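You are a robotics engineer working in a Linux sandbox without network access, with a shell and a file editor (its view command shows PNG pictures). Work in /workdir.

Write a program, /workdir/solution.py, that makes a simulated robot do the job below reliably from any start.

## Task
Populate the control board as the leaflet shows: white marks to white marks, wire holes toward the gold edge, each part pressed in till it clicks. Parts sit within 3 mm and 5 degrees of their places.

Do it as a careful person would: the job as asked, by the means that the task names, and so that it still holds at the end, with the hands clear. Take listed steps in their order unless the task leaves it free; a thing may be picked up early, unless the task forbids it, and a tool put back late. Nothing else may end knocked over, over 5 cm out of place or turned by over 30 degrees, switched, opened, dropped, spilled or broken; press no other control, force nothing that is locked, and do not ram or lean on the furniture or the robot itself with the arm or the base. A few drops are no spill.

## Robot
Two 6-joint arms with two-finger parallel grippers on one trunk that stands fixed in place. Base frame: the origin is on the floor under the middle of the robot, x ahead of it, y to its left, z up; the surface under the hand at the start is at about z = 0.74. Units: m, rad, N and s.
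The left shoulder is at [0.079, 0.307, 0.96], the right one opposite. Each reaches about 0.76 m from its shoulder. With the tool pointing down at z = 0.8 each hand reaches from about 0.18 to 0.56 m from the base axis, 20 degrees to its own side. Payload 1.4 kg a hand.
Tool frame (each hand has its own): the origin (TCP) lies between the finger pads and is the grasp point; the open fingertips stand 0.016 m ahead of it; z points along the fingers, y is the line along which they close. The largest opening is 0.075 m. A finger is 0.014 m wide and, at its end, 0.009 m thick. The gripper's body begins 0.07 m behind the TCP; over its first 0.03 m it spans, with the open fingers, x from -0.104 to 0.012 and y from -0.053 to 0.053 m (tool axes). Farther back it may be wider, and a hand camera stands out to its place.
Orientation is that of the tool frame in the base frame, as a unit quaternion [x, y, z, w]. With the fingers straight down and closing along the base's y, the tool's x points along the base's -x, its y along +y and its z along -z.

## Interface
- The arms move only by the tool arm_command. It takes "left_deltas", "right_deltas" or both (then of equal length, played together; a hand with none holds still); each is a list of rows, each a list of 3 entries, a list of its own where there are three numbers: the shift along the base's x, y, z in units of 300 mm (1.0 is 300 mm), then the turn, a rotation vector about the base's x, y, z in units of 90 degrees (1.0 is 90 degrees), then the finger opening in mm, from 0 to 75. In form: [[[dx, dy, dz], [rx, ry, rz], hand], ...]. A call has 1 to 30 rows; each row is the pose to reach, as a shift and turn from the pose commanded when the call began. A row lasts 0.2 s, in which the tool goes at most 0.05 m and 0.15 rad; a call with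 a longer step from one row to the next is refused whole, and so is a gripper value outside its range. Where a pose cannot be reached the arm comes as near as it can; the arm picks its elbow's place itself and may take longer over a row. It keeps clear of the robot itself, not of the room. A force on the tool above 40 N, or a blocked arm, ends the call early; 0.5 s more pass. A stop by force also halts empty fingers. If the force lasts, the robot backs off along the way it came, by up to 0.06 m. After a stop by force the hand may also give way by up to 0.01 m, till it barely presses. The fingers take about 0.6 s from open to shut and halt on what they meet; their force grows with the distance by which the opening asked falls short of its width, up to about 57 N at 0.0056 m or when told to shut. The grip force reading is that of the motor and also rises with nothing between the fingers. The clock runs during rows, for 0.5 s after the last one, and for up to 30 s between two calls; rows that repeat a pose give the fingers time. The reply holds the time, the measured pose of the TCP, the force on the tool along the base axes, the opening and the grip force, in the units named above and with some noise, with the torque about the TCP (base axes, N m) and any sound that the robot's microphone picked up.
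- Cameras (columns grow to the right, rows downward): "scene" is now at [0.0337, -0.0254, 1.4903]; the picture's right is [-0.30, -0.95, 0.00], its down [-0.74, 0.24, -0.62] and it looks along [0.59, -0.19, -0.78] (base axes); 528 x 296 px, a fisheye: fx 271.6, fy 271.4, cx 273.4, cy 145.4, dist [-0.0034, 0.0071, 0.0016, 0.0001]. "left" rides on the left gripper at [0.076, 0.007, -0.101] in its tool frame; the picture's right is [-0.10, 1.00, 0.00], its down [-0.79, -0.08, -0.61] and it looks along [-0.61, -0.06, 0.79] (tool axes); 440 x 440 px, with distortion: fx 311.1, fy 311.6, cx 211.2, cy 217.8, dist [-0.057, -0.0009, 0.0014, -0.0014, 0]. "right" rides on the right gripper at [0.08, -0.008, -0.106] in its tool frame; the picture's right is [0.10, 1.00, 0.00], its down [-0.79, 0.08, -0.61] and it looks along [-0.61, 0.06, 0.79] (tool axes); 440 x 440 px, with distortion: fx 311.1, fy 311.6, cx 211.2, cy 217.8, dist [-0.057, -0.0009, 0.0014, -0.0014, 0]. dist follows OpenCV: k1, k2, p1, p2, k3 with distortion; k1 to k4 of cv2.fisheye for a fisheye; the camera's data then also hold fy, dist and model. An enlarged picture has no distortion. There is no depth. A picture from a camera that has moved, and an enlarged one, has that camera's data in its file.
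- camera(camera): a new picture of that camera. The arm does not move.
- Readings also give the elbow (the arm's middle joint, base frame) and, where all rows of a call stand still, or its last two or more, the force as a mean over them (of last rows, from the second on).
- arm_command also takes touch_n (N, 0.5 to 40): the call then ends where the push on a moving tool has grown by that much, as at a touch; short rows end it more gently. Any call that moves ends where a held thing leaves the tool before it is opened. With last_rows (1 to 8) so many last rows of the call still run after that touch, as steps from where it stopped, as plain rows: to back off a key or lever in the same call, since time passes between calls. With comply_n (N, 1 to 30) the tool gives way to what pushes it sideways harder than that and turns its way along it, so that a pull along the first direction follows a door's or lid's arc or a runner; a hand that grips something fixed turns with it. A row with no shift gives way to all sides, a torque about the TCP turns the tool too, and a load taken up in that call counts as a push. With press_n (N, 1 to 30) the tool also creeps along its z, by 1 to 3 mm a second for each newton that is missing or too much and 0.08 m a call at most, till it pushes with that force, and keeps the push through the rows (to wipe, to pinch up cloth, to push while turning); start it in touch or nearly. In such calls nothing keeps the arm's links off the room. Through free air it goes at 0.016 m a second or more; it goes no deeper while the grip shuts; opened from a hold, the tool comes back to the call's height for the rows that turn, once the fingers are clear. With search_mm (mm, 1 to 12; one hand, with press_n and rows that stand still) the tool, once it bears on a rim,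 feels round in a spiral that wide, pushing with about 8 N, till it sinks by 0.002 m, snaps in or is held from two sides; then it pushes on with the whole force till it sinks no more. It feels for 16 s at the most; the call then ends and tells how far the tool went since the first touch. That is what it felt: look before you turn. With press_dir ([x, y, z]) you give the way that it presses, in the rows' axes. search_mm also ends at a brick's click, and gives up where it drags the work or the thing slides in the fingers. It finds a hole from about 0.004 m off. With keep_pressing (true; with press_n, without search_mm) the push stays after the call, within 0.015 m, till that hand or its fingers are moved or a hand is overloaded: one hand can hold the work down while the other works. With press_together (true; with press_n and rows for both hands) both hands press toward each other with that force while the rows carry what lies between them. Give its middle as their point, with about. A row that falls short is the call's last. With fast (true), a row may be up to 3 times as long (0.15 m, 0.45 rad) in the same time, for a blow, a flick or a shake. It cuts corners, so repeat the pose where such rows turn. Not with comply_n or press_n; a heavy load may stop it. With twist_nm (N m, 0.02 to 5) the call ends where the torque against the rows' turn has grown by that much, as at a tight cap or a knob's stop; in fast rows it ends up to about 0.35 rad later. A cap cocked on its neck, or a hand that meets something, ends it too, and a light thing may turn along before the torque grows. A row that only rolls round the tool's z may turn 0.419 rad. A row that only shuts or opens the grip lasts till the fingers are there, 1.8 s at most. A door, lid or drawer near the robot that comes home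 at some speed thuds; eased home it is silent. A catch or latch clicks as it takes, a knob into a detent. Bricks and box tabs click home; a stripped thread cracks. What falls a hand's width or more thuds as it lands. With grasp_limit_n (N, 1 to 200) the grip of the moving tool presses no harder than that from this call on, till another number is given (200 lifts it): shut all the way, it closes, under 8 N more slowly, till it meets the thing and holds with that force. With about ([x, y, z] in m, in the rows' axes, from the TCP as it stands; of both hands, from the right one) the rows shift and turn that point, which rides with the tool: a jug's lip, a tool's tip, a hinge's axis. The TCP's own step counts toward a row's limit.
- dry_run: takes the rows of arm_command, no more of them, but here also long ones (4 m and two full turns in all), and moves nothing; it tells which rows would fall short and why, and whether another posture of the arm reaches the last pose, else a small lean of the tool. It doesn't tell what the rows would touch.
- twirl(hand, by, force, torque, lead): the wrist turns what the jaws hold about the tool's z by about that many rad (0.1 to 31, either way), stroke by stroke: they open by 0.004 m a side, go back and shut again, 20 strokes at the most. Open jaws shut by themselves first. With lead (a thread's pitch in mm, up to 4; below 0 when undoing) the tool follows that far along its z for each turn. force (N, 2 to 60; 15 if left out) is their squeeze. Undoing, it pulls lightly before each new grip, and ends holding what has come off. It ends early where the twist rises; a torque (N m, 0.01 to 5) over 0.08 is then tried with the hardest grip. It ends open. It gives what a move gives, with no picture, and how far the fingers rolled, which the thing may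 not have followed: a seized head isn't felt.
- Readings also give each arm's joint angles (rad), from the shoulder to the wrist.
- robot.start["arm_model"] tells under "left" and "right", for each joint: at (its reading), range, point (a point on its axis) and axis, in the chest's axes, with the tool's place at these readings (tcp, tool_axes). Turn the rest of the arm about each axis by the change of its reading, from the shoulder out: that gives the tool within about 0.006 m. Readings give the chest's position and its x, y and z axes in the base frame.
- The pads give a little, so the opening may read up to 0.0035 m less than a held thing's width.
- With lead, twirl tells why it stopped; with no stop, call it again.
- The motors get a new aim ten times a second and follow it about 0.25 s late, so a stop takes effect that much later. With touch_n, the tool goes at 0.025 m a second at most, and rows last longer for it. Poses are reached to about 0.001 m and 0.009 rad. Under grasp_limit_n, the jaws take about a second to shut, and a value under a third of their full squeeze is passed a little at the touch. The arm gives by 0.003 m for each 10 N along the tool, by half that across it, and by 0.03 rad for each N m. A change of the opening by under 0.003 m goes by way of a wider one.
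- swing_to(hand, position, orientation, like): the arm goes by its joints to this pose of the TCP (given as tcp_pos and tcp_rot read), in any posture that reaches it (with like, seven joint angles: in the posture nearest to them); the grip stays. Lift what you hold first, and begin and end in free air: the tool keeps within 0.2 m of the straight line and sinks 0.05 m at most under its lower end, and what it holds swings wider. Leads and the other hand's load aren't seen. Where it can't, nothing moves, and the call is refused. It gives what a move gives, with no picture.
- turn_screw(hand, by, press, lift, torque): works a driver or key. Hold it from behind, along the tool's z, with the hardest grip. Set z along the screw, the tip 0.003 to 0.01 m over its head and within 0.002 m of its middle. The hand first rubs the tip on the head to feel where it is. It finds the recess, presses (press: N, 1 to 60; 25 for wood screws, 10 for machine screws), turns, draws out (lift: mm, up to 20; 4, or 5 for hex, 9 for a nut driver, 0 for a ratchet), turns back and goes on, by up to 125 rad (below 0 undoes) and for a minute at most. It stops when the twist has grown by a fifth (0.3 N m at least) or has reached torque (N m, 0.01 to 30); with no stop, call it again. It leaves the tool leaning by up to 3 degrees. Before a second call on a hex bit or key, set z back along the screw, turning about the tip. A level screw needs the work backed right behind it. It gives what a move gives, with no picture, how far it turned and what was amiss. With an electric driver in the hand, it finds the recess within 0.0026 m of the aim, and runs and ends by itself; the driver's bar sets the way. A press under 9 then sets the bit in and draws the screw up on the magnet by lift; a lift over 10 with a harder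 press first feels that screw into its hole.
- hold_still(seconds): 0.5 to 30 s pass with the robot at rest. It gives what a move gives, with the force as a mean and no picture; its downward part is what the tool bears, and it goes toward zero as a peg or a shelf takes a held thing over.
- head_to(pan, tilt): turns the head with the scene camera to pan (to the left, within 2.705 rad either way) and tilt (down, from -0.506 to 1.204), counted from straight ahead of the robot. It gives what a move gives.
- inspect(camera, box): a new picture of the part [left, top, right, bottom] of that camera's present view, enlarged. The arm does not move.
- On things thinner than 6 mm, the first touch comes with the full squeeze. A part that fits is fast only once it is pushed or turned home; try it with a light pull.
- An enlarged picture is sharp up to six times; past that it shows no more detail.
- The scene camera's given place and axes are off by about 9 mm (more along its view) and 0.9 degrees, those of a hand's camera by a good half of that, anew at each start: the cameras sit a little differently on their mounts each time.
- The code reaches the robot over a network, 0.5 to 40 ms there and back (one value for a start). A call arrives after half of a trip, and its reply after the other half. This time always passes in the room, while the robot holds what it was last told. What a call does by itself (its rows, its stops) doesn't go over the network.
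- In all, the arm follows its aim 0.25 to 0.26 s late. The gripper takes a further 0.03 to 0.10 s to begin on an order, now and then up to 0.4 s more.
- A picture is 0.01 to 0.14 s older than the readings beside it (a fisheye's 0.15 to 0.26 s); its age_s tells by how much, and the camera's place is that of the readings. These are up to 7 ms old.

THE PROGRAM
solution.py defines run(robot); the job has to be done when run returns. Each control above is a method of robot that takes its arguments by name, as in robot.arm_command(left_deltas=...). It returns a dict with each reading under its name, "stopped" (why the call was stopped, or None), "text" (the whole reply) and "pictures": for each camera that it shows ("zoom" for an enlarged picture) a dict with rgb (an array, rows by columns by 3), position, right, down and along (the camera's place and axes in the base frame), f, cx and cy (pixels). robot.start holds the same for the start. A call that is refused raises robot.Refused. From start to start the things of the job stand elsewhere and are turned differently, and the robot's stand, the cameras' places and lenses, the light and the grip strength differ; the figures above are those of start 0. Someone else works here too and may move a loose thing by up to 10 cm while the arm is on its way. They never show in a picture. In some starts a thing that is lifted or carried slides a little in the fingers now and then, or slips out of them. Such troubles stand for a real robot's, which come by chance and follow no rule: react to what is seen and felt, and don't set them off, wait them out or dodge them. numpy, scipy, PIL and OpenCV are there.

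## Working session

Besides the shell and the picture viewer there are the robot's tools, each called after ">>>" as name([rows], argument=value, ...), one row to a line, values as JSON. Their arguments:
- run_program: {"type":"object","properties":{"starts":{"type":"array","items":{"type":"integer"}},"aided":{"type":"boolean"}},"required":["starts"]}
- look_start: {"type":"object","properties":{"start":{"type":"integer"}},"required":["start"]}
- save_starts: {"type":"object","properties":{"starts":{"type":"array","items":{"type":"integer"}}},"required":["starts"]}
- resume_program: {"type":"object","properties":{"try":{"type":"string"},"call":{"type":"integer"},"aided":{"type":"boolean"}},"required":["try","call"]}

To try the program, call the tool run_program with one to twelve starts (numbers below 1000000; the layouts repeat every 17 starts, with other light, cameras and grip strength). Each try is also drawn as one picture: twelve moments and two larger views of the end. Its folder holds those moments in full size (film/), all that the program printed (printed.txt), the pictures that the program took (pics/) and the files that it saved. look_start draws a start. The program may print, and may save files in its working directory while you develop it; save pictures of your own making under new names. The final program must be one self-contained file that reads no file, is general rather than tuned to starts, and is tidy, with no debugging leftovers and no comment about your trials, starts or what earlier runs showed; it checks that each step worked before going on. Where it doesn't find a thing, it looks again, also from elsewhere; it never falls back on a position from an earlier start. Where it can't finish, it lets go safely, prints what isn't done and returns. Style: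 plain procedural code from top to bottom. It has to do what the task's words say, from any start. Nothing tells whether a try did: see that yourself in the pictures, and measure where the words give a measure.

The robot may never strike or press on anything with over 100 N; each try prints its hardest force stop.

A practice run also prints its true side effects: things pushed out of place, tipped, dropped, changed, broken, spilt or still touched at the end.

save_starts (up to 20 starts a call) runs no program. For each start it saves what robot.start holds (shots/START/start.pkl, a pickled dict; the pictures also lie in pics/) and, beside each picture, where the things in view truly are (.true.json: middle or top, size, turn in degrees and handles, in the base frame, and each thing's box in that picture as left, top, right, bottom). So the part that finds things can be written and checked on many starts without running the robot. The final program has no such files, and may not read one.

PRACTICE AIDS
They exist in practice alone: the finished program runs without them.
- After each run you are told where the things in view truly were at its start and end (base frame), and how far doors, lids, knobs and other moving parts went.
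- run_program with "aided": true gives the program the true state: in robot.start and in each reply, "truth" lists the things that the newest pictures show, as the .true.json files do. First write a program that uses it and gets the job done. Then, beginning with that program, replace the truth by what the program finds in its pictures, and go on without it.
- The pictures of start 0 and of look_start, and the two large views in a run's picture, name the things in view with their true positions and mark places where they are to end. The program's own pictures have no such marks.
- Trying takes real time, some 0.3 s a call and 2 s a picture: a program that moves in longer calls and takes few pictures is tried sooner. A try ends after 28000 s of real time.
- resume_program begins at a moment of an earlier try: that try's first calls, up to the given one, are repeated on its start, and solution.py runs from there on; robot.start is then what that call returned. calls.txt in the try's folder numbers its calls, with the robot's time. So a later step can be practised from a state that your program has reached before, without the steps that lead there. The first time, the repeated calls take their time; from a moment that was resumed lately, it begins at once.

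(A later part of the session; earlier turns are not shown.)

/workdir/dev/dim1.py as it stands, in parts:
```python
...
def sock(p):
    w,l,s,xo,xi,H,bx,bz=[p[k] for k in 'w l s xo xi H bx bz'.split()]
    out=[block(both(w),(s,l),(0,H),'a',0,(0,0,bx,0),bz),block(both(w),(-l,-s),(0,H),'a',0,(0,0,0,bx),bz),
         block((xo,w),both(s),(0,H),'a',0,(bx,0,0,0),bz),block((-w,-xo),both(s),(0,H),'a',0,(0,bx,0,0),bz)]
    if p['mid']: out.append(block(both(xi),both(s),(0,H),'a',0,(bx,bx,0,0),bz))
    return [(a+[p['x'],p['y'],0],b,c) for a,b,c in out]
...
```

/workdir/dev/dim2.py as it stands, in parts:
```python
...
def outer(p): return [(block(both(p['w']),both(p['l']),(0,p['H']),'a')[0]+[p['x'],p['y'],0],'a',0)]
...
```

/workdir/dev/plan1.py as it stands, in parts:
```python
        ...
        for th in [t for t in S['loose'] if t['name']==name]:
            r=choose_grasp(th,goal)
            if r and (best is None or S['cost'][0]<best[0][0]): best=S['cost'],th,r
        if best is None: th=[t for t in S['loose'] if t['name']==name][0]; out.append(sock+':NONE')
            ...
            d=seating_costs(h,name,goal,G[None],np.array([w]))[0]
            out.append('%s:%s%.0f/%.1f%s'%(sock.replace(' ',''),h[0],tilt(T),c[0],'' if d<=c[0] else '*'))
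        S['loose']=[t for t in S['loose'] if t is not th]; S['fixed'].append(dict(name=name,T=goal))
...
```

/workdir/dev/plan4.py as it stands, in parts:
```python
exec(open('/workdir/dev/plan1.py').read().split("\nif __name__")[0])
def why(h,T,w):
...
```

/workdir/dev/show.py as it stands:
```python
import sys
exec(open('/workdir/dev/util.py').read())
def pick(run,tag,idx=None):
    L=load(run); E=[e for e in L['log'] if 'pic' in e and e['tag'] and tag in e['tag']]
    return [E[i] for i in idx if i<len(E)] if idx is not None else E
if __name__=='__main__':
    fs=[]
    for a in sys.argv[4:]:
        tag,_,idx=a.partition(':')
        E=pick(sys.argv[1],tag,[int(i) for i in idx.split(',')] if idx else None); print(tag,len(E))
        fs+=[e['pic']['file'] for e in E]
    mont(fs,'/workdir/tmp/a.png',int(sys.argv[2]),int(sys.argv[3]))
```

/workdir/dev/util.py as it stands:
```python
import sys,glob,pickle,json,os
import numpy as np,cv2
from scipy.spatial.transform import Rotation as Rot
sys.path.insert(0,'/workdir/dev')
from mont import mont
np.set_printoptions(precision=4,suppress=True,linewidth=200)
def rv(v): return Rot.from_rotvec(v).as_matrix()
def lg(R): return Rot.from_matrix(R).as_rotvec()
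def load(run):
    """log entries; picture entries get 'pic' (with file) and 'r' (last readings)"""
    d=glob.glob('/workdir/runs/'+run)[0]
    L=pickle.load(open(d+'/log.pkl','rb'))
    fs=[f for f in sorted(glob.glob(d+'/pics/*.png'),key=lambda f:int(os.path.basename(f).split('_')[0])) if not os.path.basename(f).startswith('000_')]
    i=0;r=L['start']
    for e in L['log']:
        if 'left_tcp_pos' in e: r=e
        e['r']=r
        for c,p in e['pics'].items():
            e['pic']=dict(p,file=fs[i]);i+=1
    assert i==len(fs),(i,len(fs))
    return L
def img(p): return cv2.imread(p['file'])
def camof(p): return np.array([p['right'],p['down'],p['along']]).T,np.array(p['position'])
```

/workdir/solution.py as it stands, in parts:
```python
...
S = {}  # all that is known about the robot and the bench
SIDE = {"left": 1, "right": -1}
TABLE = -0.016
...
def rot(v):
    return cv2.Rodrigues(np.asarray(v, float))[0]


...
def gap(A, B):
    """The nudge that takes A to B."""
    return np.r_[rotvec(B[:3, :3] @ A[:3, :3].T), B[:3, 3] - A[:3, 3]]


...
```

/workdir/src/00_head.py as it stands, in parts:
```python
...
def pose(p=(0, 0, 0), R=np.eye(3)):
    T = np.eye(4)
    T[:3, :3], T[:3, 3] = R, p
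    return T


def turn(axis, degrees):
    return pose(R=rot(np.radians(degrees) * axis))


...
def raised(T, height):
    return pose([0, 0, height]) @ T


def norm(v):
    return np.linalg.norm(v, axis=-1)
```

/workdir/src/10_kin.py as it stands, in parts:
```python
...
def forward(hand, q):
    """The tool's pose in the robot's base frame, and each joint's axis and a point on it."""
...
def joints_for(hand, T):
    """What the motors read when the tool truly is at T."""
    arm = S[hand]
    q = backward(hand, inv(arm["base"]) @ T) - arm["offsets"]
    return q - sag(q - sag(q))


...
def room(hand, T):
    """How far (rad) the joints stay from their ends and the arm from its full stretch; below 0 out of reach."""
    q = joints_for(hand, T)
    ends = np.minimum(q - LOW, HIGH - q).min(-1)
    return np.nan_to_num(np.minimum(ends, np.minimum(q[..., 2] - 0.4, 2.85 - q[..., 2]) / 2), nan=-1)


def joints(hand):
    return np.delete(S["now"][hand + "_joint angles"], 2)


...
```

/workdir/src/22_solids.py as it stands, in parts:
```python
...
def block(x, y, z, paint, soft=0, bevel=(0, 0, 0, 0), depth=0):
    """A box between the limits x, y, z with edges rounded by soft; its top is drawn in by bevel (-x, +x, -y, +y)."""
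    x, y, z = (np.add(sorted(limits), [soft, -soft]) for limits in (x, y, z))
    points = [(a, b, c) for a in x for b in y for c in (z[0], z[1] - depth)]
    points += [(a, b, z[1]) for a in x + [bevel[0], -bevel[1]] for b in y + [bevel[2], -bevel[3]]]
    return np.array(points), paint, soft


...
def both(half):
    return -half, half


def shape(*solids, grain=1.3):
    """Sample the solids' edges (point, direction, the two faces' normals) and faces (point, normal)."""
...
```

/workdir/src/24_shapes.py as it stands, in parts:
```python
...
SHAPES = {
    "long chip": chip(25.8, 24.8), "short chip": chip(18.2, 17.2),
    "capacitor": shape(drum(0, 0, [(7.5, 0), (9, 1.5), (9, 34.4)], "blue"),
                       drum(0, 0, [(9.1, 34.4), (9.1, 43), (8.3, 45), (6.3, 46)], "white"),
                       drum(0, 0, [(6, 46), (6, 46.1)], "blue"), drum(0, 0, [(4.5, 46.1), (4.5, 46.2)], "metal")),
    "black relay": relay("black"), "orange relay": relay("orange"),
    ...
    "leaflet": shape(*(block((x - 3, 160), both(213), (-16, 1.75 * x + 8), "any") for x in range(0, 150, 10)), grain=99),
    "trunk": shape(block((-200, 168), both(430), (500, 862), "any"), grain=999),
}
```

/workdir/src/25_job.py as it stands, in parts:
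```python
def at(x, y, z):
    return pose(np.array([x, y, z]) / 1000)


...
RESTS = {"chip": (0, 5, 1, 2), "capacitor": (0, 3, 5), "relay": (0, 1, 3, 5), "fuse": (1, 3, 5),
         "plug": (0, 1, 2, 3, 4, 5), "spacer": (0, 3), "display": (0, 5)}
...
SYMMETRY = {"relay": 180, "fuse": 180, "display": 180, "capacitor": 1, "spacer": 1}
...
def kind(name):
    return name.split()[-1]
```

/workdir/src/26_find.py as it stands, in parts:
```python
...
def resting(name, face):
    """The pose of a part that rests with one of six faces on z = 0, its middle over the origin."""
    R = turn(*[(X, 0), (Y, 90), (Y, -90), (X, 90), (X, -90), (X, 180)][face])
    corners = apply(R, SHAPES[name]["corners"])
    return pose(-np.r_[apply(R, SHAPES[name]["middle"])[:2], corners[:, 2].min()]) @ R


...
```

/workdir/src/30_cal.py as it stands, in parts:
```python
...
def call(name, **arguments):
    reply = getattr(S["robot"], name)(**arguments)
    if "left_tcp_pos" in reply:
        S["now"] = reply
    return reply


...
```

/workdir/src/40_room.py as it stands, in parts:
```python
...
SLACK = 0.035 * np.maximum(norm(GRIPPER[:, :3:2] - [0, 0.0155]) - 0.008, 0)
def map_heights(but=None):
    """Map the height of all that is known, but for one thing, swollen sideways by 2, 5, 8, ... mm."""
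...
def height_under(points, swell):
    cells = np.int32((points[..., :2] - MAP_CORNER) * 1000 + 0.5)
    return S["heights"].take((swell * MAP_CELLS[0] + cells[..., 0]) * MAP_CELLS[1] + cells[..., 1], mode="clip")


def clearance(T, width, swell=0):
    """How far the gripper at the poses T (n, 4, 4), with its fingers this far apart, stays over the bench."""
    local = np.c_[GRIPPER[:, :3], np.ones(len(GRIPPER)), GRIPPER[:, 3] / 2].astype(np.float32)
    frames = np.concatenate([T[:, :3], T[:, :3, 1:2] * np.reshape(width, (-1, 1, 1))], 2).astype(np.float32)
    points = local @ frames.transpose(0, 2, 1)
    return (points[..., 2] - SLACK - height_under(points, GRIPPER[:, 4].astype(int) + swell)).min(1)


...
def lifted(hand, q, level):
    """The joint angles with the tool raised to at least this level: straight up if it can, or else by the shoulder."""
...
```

View /workdir/runs/011_start6/film.png

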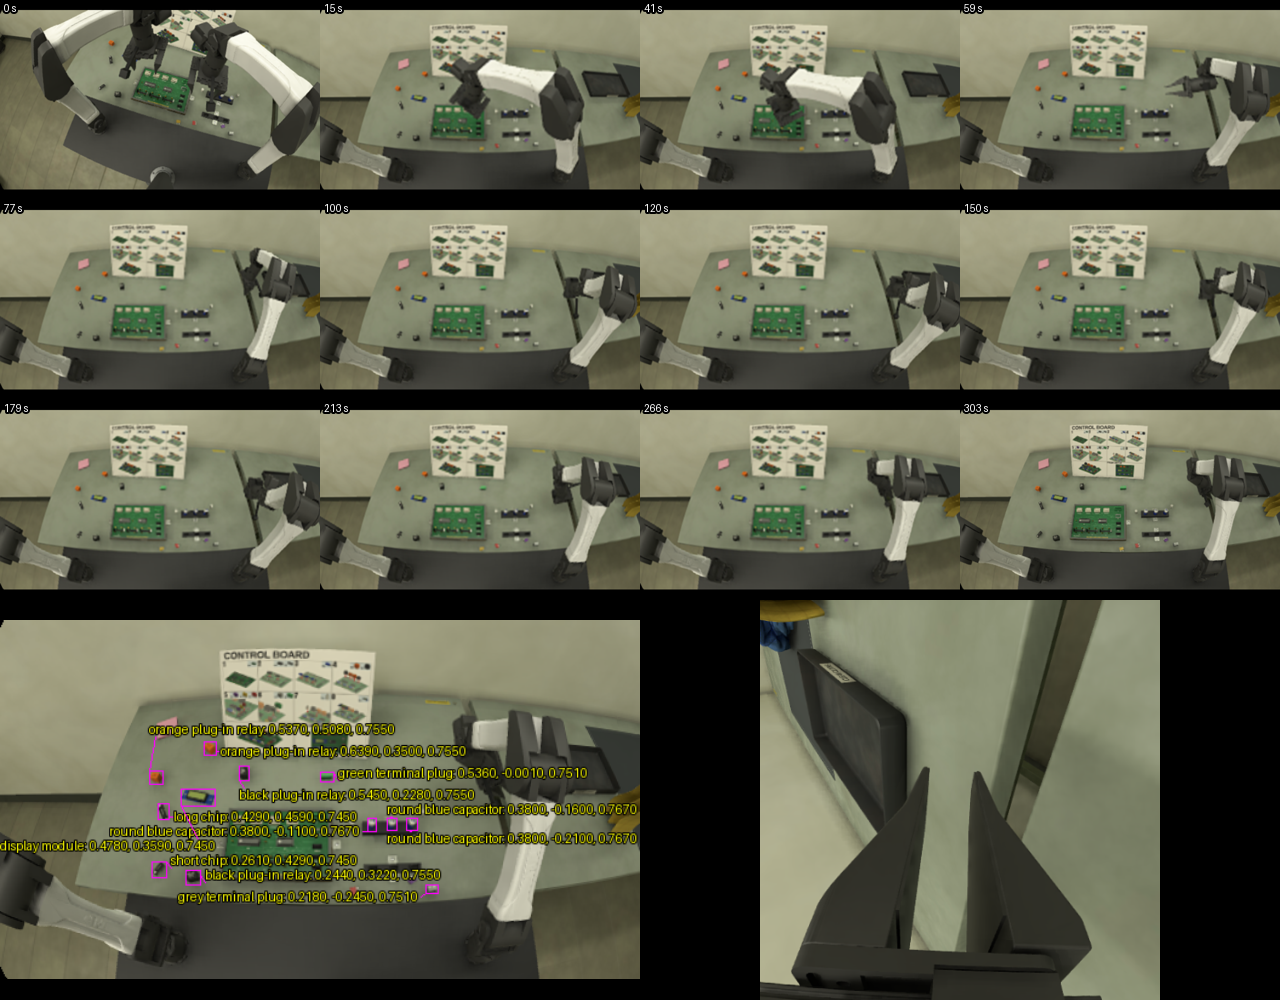

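```bash
cd /workdir && cat > dev/trunk3.py <<'E'
exec(open('/workdir/dev/vis.py').read())
free,hit=pickle.load(open('/workdir/tmp/trunk.pkl','rb'))
last=hit.copy(); last[:,0,3]+=0.012
R=np.array([0,0,0,11.])[GRIPPER[:,4].astype(int)]*0+np.array([1,4,7,10.])[GRIPPER[:,4].astype(int)]
def dist(T,box,w):
    local=GRIPPER[:,:3]+np.outer(GRIPPER[:,3]/2*w,Y)
    P=np.einsum('nij,kj->nki',T[:,:3,:3],local)+T[:,None,:3,3]
    d=np.stack([P[...,0]-box[0]-R/1e3,abs(P[...,1])-box[1]-R/1e3,P[...,2]-box[2]-SLACK],-1).max(-1)
    return d.min(1),d.argmin(1)
for w in (0.03,0.075):
 for box in ([.168,.43,.862],[.16,.43,.862],[.168,.43,.85],[.16,.43,.85]):
    a,i=dist(last,box,w); b,j=dist(hit,box,w)
    print(w,box,'last free pct',np.round(np.percentile(a,[0,5,25,50,75,95,100])*1e3),'hit',np.round(np.percentile(b,[0,5,25,50,75,95,100])*1e3))
a,i=dist(last,[.168,.43,.862],0.075); b,j=dist(hit,[.168,.43,.862],0.075)
grp=lambda k:'cam' if GRIPPER[k,0]>0.02 else 'wrist' if GRIPPER[k,2]<-0.11 else 'body' if GRIPPER[k,3]==0 else 'finger'
for g in('cam','wrist','body','finger'):
    m=np.array([grp(k)==g for k in j]); print(g,m.sum(),np.round(np.percentile(a[m],[0,25,50,75,100])*1e3) if m.any() else '',np.round(np.percentile(b[m],[0,25,50,75,100])*1e3) if m.any() else '')
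m=np.array([grp(k)=='cam' for k in j])
C=np.einsum('nij,j->ni',hit[:,:3,:3],[.09,0,-.115])+hit[:,:3,3]
print(np.round(C[m][np.argsort(C[m][:,2])][::3]*1e3))
Cf=np.einsum('nij,j->ni',free[:,:3,:3],[.09,0,-.115])+free[:,:3,3]; k=(Cf[:,0]<0.16)&(abs(Cf[:,1])<0.4); print('lowest free camera over plate',np.sort(Cf[k,2])[:10])
E
OMP_NUM_THREADS=1 python3 dev/trunk3.py
```

```text
0.03 [0.168, 0.43, 0.862] last free pct [-17. -10.  -1.   5.  11.  18.  46.] hit [-29. -20.  -9.  -3.   3.  11.  36.]
0.03 [0.16, 0.43, 0.862] last free pct [-11.  -6.   5.  12.  17.  25.  54.] hit [-21. -13.  -4.   3.   7.  15.  43.]
0.03 [0.168, 0.43, 0.85] last free pct [-17.  -8.   2.   8.  14.  22.  48.] hit [-29. -19.  -6.  -1.   6.  12.  43.]
0.03 [0.16, 0.43, 0.85] last free pct [-11.  -1.   8.  15.  19.  27.  55.] hit [-21. -12.  -1.   5.  11.  18.  44.]
0.075 [0.168, 0.43, 0.862] last free pct [-20. -11.  -6.  -2.   1.   6.  42.] hit [-32. -21. -16. -12.  -9.  -2.  31.]
0.075 [0.16, 0.43, 0.862] last free pct [-12.  -6.   0.   4.   8.  12.  49.] hit [-24. -14.  -9.  -6.  -3.   3.  38.]
0.075 [0.168, 0.43, 0.85] last free pct [-20.  -9.  -4.   0.   2.   8.  43.] hit [-32. -21. -13.  -8.  -5.   1.  43.]
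0.075 [0.16, 0.43, 0.85] last free pct [-12.  -3.   3.   6.   9.  14.  50.] hit [-24. -13.  -7.  -3.  -0.   5.  43.]
cam 47 [-17. -10.  -6.  -1.  31.] [-29. -20. -16. -12.  31.]
wrist 3 [-15.  -8.  -2.  -1.   0.] [-18. -12.  -6.  -6.  -6.]
body 17 [-9. -3.  0.  7. 30.] [-21. -13.  -8.  -1.  18.]
finger 292 [-20.  -5.  -2.   1.  42.] [-32. -15. -11. -10.  31.]
[[ 177. -151.  773.]
 [ 180.  -46.  792.]
 [ 170.  -20.  796.]
 [ 176. -229.  799.]
 [ 171.   87.  801.]
 [ 173.    6.  816.]
 [ 151. -440.  821.]
 [ 179.  173.  833.]
 [ 170.   46.  840.]
 [ 174. -279.  845.]
 [ 181.  133.  852.]
 [ 167. -179.  857.]
 [ 161.   26.  863.]
 [ 102. -321.  867.]
 [  84. -402.  878.]
 [ 115. -344.  888.]]
lowest free camera over plate [0.8657 0.8657 0.8657 0.8657 0.8657 0.8657 0.8657 0.8657 0.8657 0.8662]
```

```bash
cd /workdir && python3 - <<'E'
p='src/24_shapes.py'; s=open(p).read()
s=s.replace('block((-200, 168), both(430), (500, 862), "any")','block((-200, 164), both(428), (500, 858), "any")')
open(p,'w').write(s)
E
cat > src/50_plan.py <<'E'


# ---------------------------------------------------------------- grasps
# A grasp is the tool's pose in the part's frame.

# The boxes on which the fingers may lie (mm): the axes along which they may close, the box's size, the height of its
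# middle, its turn about x (degrees) and what it costs to use it.
GRIPS = {"long chip": [((0, 1), (15.8, 51.6, 6), 7, 0, 0)], "short chip": [((0, 1), (15.8, 36.4, 6), 7, 0, 0)],
         "capacitor": [((0,), (18, 18, 16), 23, 0, 0), ((0,), (18, 18, 16), 26, 0, 0), ((0,), (18, 18, 16), 34, 0, 0.1)],
         "relay": [((0, 1), (21, 28, 24), 17.5, 0, 0)],
         "fuse": [((0, 1), (6, 19, 9), 15.5, 0, 0), ((1,), (6, 20, 19), 10, 90, 1),
                  ((1,), (6, 26, 8), 10, 50, 3), ((1,), (6, 26, 8), 10, -50, 3)],
         "grey plug": [((0, 1), (15, 22.3, 15), 14.5, 0, 0)], "green plug": [((0, 1), (15, 32.5, 15), 14.5, 0, 0)],
         "spacer": [((0,), (12, 12, 17.8), 12.9, 0, 0)], "display": [((0, 1), (28, 62, 9), 6.1, 0, 0)]}
PAD = np.array([(x, 0, z) for x in np.linspace(-7.5, 6.5, 15) for z in np.linspace(0.5, 15.5, 16)])
REGRASP = 3


@functools.cache
def grasps_of(name):
    """All grasps of a part, with their widths and how much worse each is than a deep one."""
    found = []
    for axes, size, height, twist, flaw in GRIPS.get(name) or GRIPS[kind(name)]:
        for axis, quarter in itertools.product(axes, range(4)):
            closing = np.eye(3)[axis]
            down = rot(closing * quarter * np.pi / 2) @ -Z
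            extent = abs(down @ size)
            for sign, tilt, share in itertools.product((1, -1), range(-55, 56, 5), (1, 0.75, 0.6)):
                depth, z = share * min(extent - 0.6, 16), rot(closing * np.radians(tilt)) @ down
                if name in ROUND and quarter % 2 and depth < extent / 2 + 2:
                    continue
                R = np.c_[np.cross(sign * closing, z), sign * closing, z]
                pad = PAD @ R.T
                sunk = pad @ down - (pad @ down).max() + depth
                shift = down * (sunk[sunk > 0].mean() - extent / 2) - pad[sunk > 0].mean(0)
                found.append((at(0, 0, height) @ turn(X, twist) @ pose(shift / 1000, R), size[axis] / 1000,
                              flaw + (1.5 + 3 * (extent < 7 and kind(name) == "fuse")) * (1 - share) + 0.4 * (size[axis] > 35)))
    return [np.array(column) for column in zip(*found)]


def alike(name, T, grasped):
    """The poses (..., k, 4, 4) that look the same as T, as far as that makes a difference to a grasp or a placing."""
    step = 15 if name in ROUND else 360 if grasped else SYMMETRY.get(kind(name), 360)
    return np.asarray(T)[..., None, :, :] @ np.array([turn(Z, degrees) for degrees in range(0, 360, step)])


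def tightness(T, widths):
    """0 where the gripper has room to spare, 1 where it has little, 4 where it barely fits, and else infinite."""
    costs = np.zeros(len(T))
    for cost, spare, swell in ((1, 0, 1), (4, 0, 0), (np.inf, -0.0035, 0)):
        tight = np.flatnonzero(costs == costs.max(initial=0) if cost == 1 else costs == (cost > 4) * 3 + 1)
        costs[tight[clearance(T[tight], widths[tight] + spare, swell, spare == 0) < 0.0002]] = cost
    return costs


def pose_costs(hand, poses, grasps, widths, exact=False):
    """What it costs (n, m) to hold a part at each of the poses with each of the grasps; infinite where it can't be."""
    up = poses[:, 2, :3]
    costs = np.full((len(poses), len(grasps)), np.inf)
    i, j = np.nonzero((abs(up @ grasps[:, :3, 1].T) < 0.2) & (up @ grasps[:, :3, 2].T < -0.5))
    T = poses[i] @ grasps[j]
    free = np.minimum(room(hand, T), room(hand, raised(T, 0.03)) + 0.02)
    i, j, T, free = (values[free > 0.04] for values in (i, j, T, free))
    for first in range(0, len(T), 4000):
        k = slice(first, first + 4000)
        costs[i[k], j[k]] = (0.8 * tightness(T[k], widths[j[k]]) + 1.5 * (1 + T[k, 2, 2]) + 20 * T[k, 2, 1] ** 2
                             + (2 + exact) * np.maximum(0, 1 - free[k] / 0.3) ** 2)
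    return costs


def blade_angle(grasps):
    """How far (degrees) a held part's underside points from along the fingers toward the camera's side."""
    return np.degrees(np.arctan2(-grasps[..., 2, 0], -grasps[..., 2, 2]))


def can_pivot(name, grasps):
    pad = grasps[..., :3, 3] + 0.0125 * grasps[..., :3, 2]
    return (kind(name) == "fuse") & (abs(blade_angle(grasps) - 80) < 46) & (abs(grasps[..., 1, 1]) > 0.9) & (pad[..., 2] > 0.012)


def after_pivot(hand, goal):
    """The cost of seating a fuse after a pivot, and the best angle of its blades."""
    grasps, widths, flaws = grasps_of("fuse")
    costs = pose_costs(hand, alike("fuse", goal, False), grasps, widths, True).min(0) + flaws
    costs[(abs(blade_angle(grasps) - 25) > 21) | (widths < 0.01)] = np.inf
    return costs.min(), blade_angle(grasps[costs.argmin()])


def seating_costs(hand, name, goal, grasps, widths):
    """What it costs to seat a part from each grasp, with a pivot in the fingers where that helps."""
    costs = pose_costs(hand, alike(name, goal, False), grasps, widths, True).min(0)
    if can_pivot(name, grasps).any():
        costs = np.where(can_pivot(name, grasps), np.minimum(costs, 1 + after_pivot(hand, goal)[0]), costs)
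    return costs


def layovers(name, up):
    """Poses in which a part can rest on free table to be gripped anew; up is its present upward axis."""
    body, faces = SHAPES[name], RESTS[kind(name)]
    spots = np.array([(x, y, TABLE) for x in np.arange(-0.1, 0.24, 0.02) for y in np.arange(-0.5, 0.5, 0.02)])
    ring = np.array([(r * np.cos(a), r * np.sin(a), 0) for r in np.linspace(0, body["radius"], 4) for a in np.arange(16) * np.pi / 8])
    spots = spots[(abs(height_under(spots[:, None] + ring, 4) - TABLE) < 0.001).all(1)]
    crowd = (height_under(spots[:, None] + ring * 0.07 / body["radius"], 5) > TABLE + 0.001).mean(1)
    chosen = []
    for spot in spots[np.argsort(crowd + 1.5 * abs(spots[:, 1] - S["base"][1, 3]) + 2 * abs(spots[:, 0] - S["base"][0, 3] - 0.42))]:
        if len(chosen) < 20 and all(norm(spot - other) > 0.07 for other in chosen):
            chosen.append(spot)
    if name == "capacitor":
        faces = (3,)
    elif resting(name, faces[0])[2, :3] @ up > 0.7 or kind(name) == "fuse" and abs(up[0]) > 0.7:
        faces = (faces[0], 2)[:1 + (kind(name) == "fuse")]
    return np.array([pose(spot) @ turn(Z, yaw) @ resting(name, face) for spot in chosen for face in faces
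                     for yaw in range(0, 360, 360 if name in ROUND and face in (0, 5) else 30)
                     if resting(name, face)[2, 0] * up[0] > -0.7 or kind(name) != "fuse"])


def leaning(name, T):
    """The poses (..., k, 4, 4) in which a part may be let go to come to rest at T: a capacitor may lean on an end."""
    leans = [np.eye(4)] + [at(0, -9, end) @ turn(X, degrees * (1 if end else -1)) @ at(0, 9, -end)
                           for end in (0, 46) for degrees in (15, 30, 42) if name == "capacitor"]
    return np.asarray(T)[..., None, :, :] @ np.array(leans)


def holding_costs(hand, name, poses, grasps, widths):
    poses = alike(name, poses, True)
    return pose_costs(hand, poses.reshape(-1, 4, 4), grasps, widths).reshape(*poses.shape[:2], -1).min(1)


def ways_on(name, goal, up):
    """Layovers, the cost of finishing from each, and for each hand the cost of finishing from each grasp."""
    grasps, widths, flaws = grasps_of(name)
    stops = layovers(name, up)
    holding = np.array([holding_costs(hand, name, stops, grasps, widths) for hand in SIDE])
    onward = np.array([seating_costs(hand, name, goal, grasps, widths) for hand in SIDE])
    for _ in range(3):
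        rest = REGRASP + (holding + (onward + flaws)[:, None]).min((0, 2))
        onward = np.minimum(onward, (holding + rest[:, None]).min(1))
    return stops, rest, onward


def toppling_costs(name, grasps):
    """What it costs to lay a capacitor down from a grasp that doesn't let it lie level; other parts can't be."""
    slant = abs(90 - abs(blade_angle(grasps) - 52)) % 90
    slant = np.minimum(abs(blade_angle(grasps) + 38), abs(blade_angle(grasps) - 142))
    return np.where((slant < 41) & (name == "capacitor"), REGRASP + 0.5 + slant / 30, np.inf)


def reachable(hand, T):
    """Ask the robot whether the arm would get to T without meeting its own body."""
    start, q = forward(hand, joints(hand))[0], joints_for(hand, T)
    path = [*np.linspace(joints(hand), lifted(hand, q, 0.2), 6)[1:], lifted(hand, q, T[2, 3] + 0.04), q]
    moves = [gap(start, forward(hand, angles)[0]) for angles in path]
    rows = [[(d[3:] / 0.3).tolist(), (d[:3] / (np.pi / 2)).tolist(), S[hand]["opening"]] for d in moves]
    return f"{len(rows)} (" not in call("dry_run", **{hand + "_deltas": rows})["text"]


def grasp_choices(thing, goal):
    """The ways to take a loose part on toward its goal, the best first: cost, hand, the tool's pose and the width."""
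    name = thing["name"]
    map_heights(but=thing)
    grasps, widths, flaws = grasps_of(name)
    poses = alike(name, thing["T"], True)
    picking = np.array([pose_costs(hand, poses, grasps, widths) + flaws for hand in SIDE])
    onward = np.array([seating_costs(hand, name, goal, grasps, widths) for hand in SIDE])
    costs = picking + np.minimum(onward, toppling_costs(name, grasps))[:, None]
    if costs.min() > REGRASP + 1 + 3 * (name == "capacitor"):
        costs = np.minimum(costs, picking + ways_on(name, goal, thing["T"][2, :3])[2][:, None])
    order = np.unravel_index(np.argsort(costs, axis=None)[:40], costs.shape)
    return [(costs[h, k, g], list(SIDE)[h], poses[k] @ grasps[g], widths[g]) for h, k, g in zip(*order) if costs[h, k, g] < np.inf]
E
python3 - <<'E'
p='/workdir/src/50_plan.py'; s=open(p).read()
s=s.replace('''    slant = abs(90 - abs(blade_angle(grasps) - 52)) % 90
''','')
s=s.replace('''    costs = np.zeros(len(T))
    for cost, spare, swell in ((1, 0, 1), (4, 0, 0), (np.inf, -0.0035, 0)):
        tight = np.flatnonzero(costs == costs.max(initial=0) if cost == 1 else costs == (cost > 4) * 3 + 1)
        costs[tight[clearance(T[tight], widths[tight] + spare, swell, spare == 0) < 0.0002]] = cost
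    return costs
''','''    costs, tight = np.zeros(len(T)), np.arange(len(T))
    for cost, less, swell, slack in ((1, 0, 1, 1), (4, 0, 0, 1), (np.inf, 0.0035, 0, 0)):
        tight = tight[clearance(T[tight], widths[tight] - less, swell, slack) < 0.0002]
        costs[tight] = cost
    return costs
''')
open(p,'w').write(s)
p='/workdir/src/40_room.py'; s=open(p).read()
s=s.replace("def clearance(T, width, swell=0):","def clearance(T, width, swell=0, slack=1):").replace("points[..., 2] - SLACK -","points[..., 2] - slack * SLACK -")
open(p,'w').write(s)
p='/workdir/dev/plan1.py'; s=open(p).read()
s=s.replace('''            r=choose_grasp(th,goal)
            if r and (best is None or S['cost'][0]<best[0][0]): best=S['cost'],th,r''','''            r=grasp_choices(th,goal)
            if r and (best is None or r[0][0]<best[0][0]): best=(r[0][0],),th,r[0][1:]''')
s=s.replace("out.append('%s:%s%.0f/%.1f%s'%(sock.replace(' ',''),h[0],tilt(T),c[0],'' if d<=c[0] else '*'))","\n            if c[0]>2 or name=='capacitor': out.append('%s:%s%.0f/w%.0f/%.1f%s'%(sock.replace(' ',''),h[0],tilt(T),w*1e3,c[0],'' if d<=c[0] else '*'))")
open(p,'w').write(s)
E
(OMP_NUM_THREADS=1 timeout 570 python3 dev/plan1.py 0 1 2 3 4 5 6 7 8 > tmp/o1.txt 2>&1 &  OMP_NUM_THREADS=1 timeout 570 python3 dev/plan1.py 9 10 11 12 13 14 15 16 > tmp/o2.txt 2>&1; wait); cat tmp/o1.txt tmp/o2.txt
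```

```text
0 20s C1:r35/w18/3.9* C2:r40/w18/2.1 C3:r35/w18/3.9* 10A:r-0/w20/5.0* 3A:r5/w19/4.0*
1 9s C1:r35/w18/3.9* C2:r35/w18/3.9* C3:r35/w18/3.9* 10A:r-35/w19/2.2 3A:r-0/w19/4.0*
2 5s C1:r35/w18/3.9* C2:r40/w18/2.9 C3:r35/w18/3.9*
3 12s C1:r35/w18/3.9* C2:r40/w18/2.9 C3:r35/w18/3.9* 20A:r-0/w19/4.0* 3A:r-0/w19/4.0* J6:r-30/w32/3.9*
4 9s C1:r35/w18/3.9* C2:r35/w18/3.9* C3:r35/w18/3.9* 3A:r-35/w20/5.6* rightpin:l-30/w62/3.8*
5 11s U2:l10/w16/3.4* C1:r35/w18/3.9* C2:r35/w18/3.9* C3:r35/w18/3.9* 10A:r-25/w19/4.3* J4:r-25/w15/3.7*
6 14s C1:r35/w18/3.9* C2:r40/w18/2.9 C3:r35/w18/3.9* 10A:l10/w19/4.1* 20A:r-50/w26/8.9* 3 A:NONE
7 5s C1:r35/w18/3.9* C2:r40/w18/2.1 C3:r35/w18/3.9*
8 11s C1:r35/w18/3.9* C2:r35/w18/3.9* C3:r35/w18/3.0 10A:r-25/w20/5.4* 3A:l-40/w20/5.7*
9 14s C1:r35/w18/3.9* C2:r40/w18/2.1 C3:r35/w18/3.9* K4:l-45/w21/2.9 20A:r10/w19/2.8 J4:r-30/w22/3.8* rightpin:l-20/w62/3.4
10 5s C1:r35/w18/3.9* C2:r40/w18/2.1 C3:r35/w18/3.9*
11 5s C1:r35/w18/3.9* C2:r35/w18/3.9* C3:r35/w18/3.9*
12 7s C1:r35/w18/3.9* C2:r40/w18/2.8 C3:r35/w18/3.9* 20A:r-5/w19/4.0*
13 16s C1:r35/w18/3.9* C2:r40/w18/2.1 C3:r35/w18/3.9* 10A:r-25/w20/5.3* 20A:l-0/w19/4.9* 3A:l-25/w19/4.3*
14 8s U2:l0/w16/3.4* C1:r35/w18/3.9* C2:r35/w18/3.9* C3:r35/w18/3.9* 10A:r-0/w19/4.0*
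15 14s U2:l-45/w16/2.0 C1:r35/w18/3.9* C2:r40/w18/2.1 C3:r35/w18/3.9* 10A:r-15/w19/4.1* 20A:r-30/w20/5.4* 3A:r-25/w20/5.3* J6:r-45/w32/4.3*
16 9s U2:l-5/w16/3.6* C1:r35/w18/3.9* C2:r40/w18/2.1 C3:r35/w18/3.9* 20A:l-35/w19/2.7 3A:r-20/w19/4.2* J6:r-30/w32/3.9*
```

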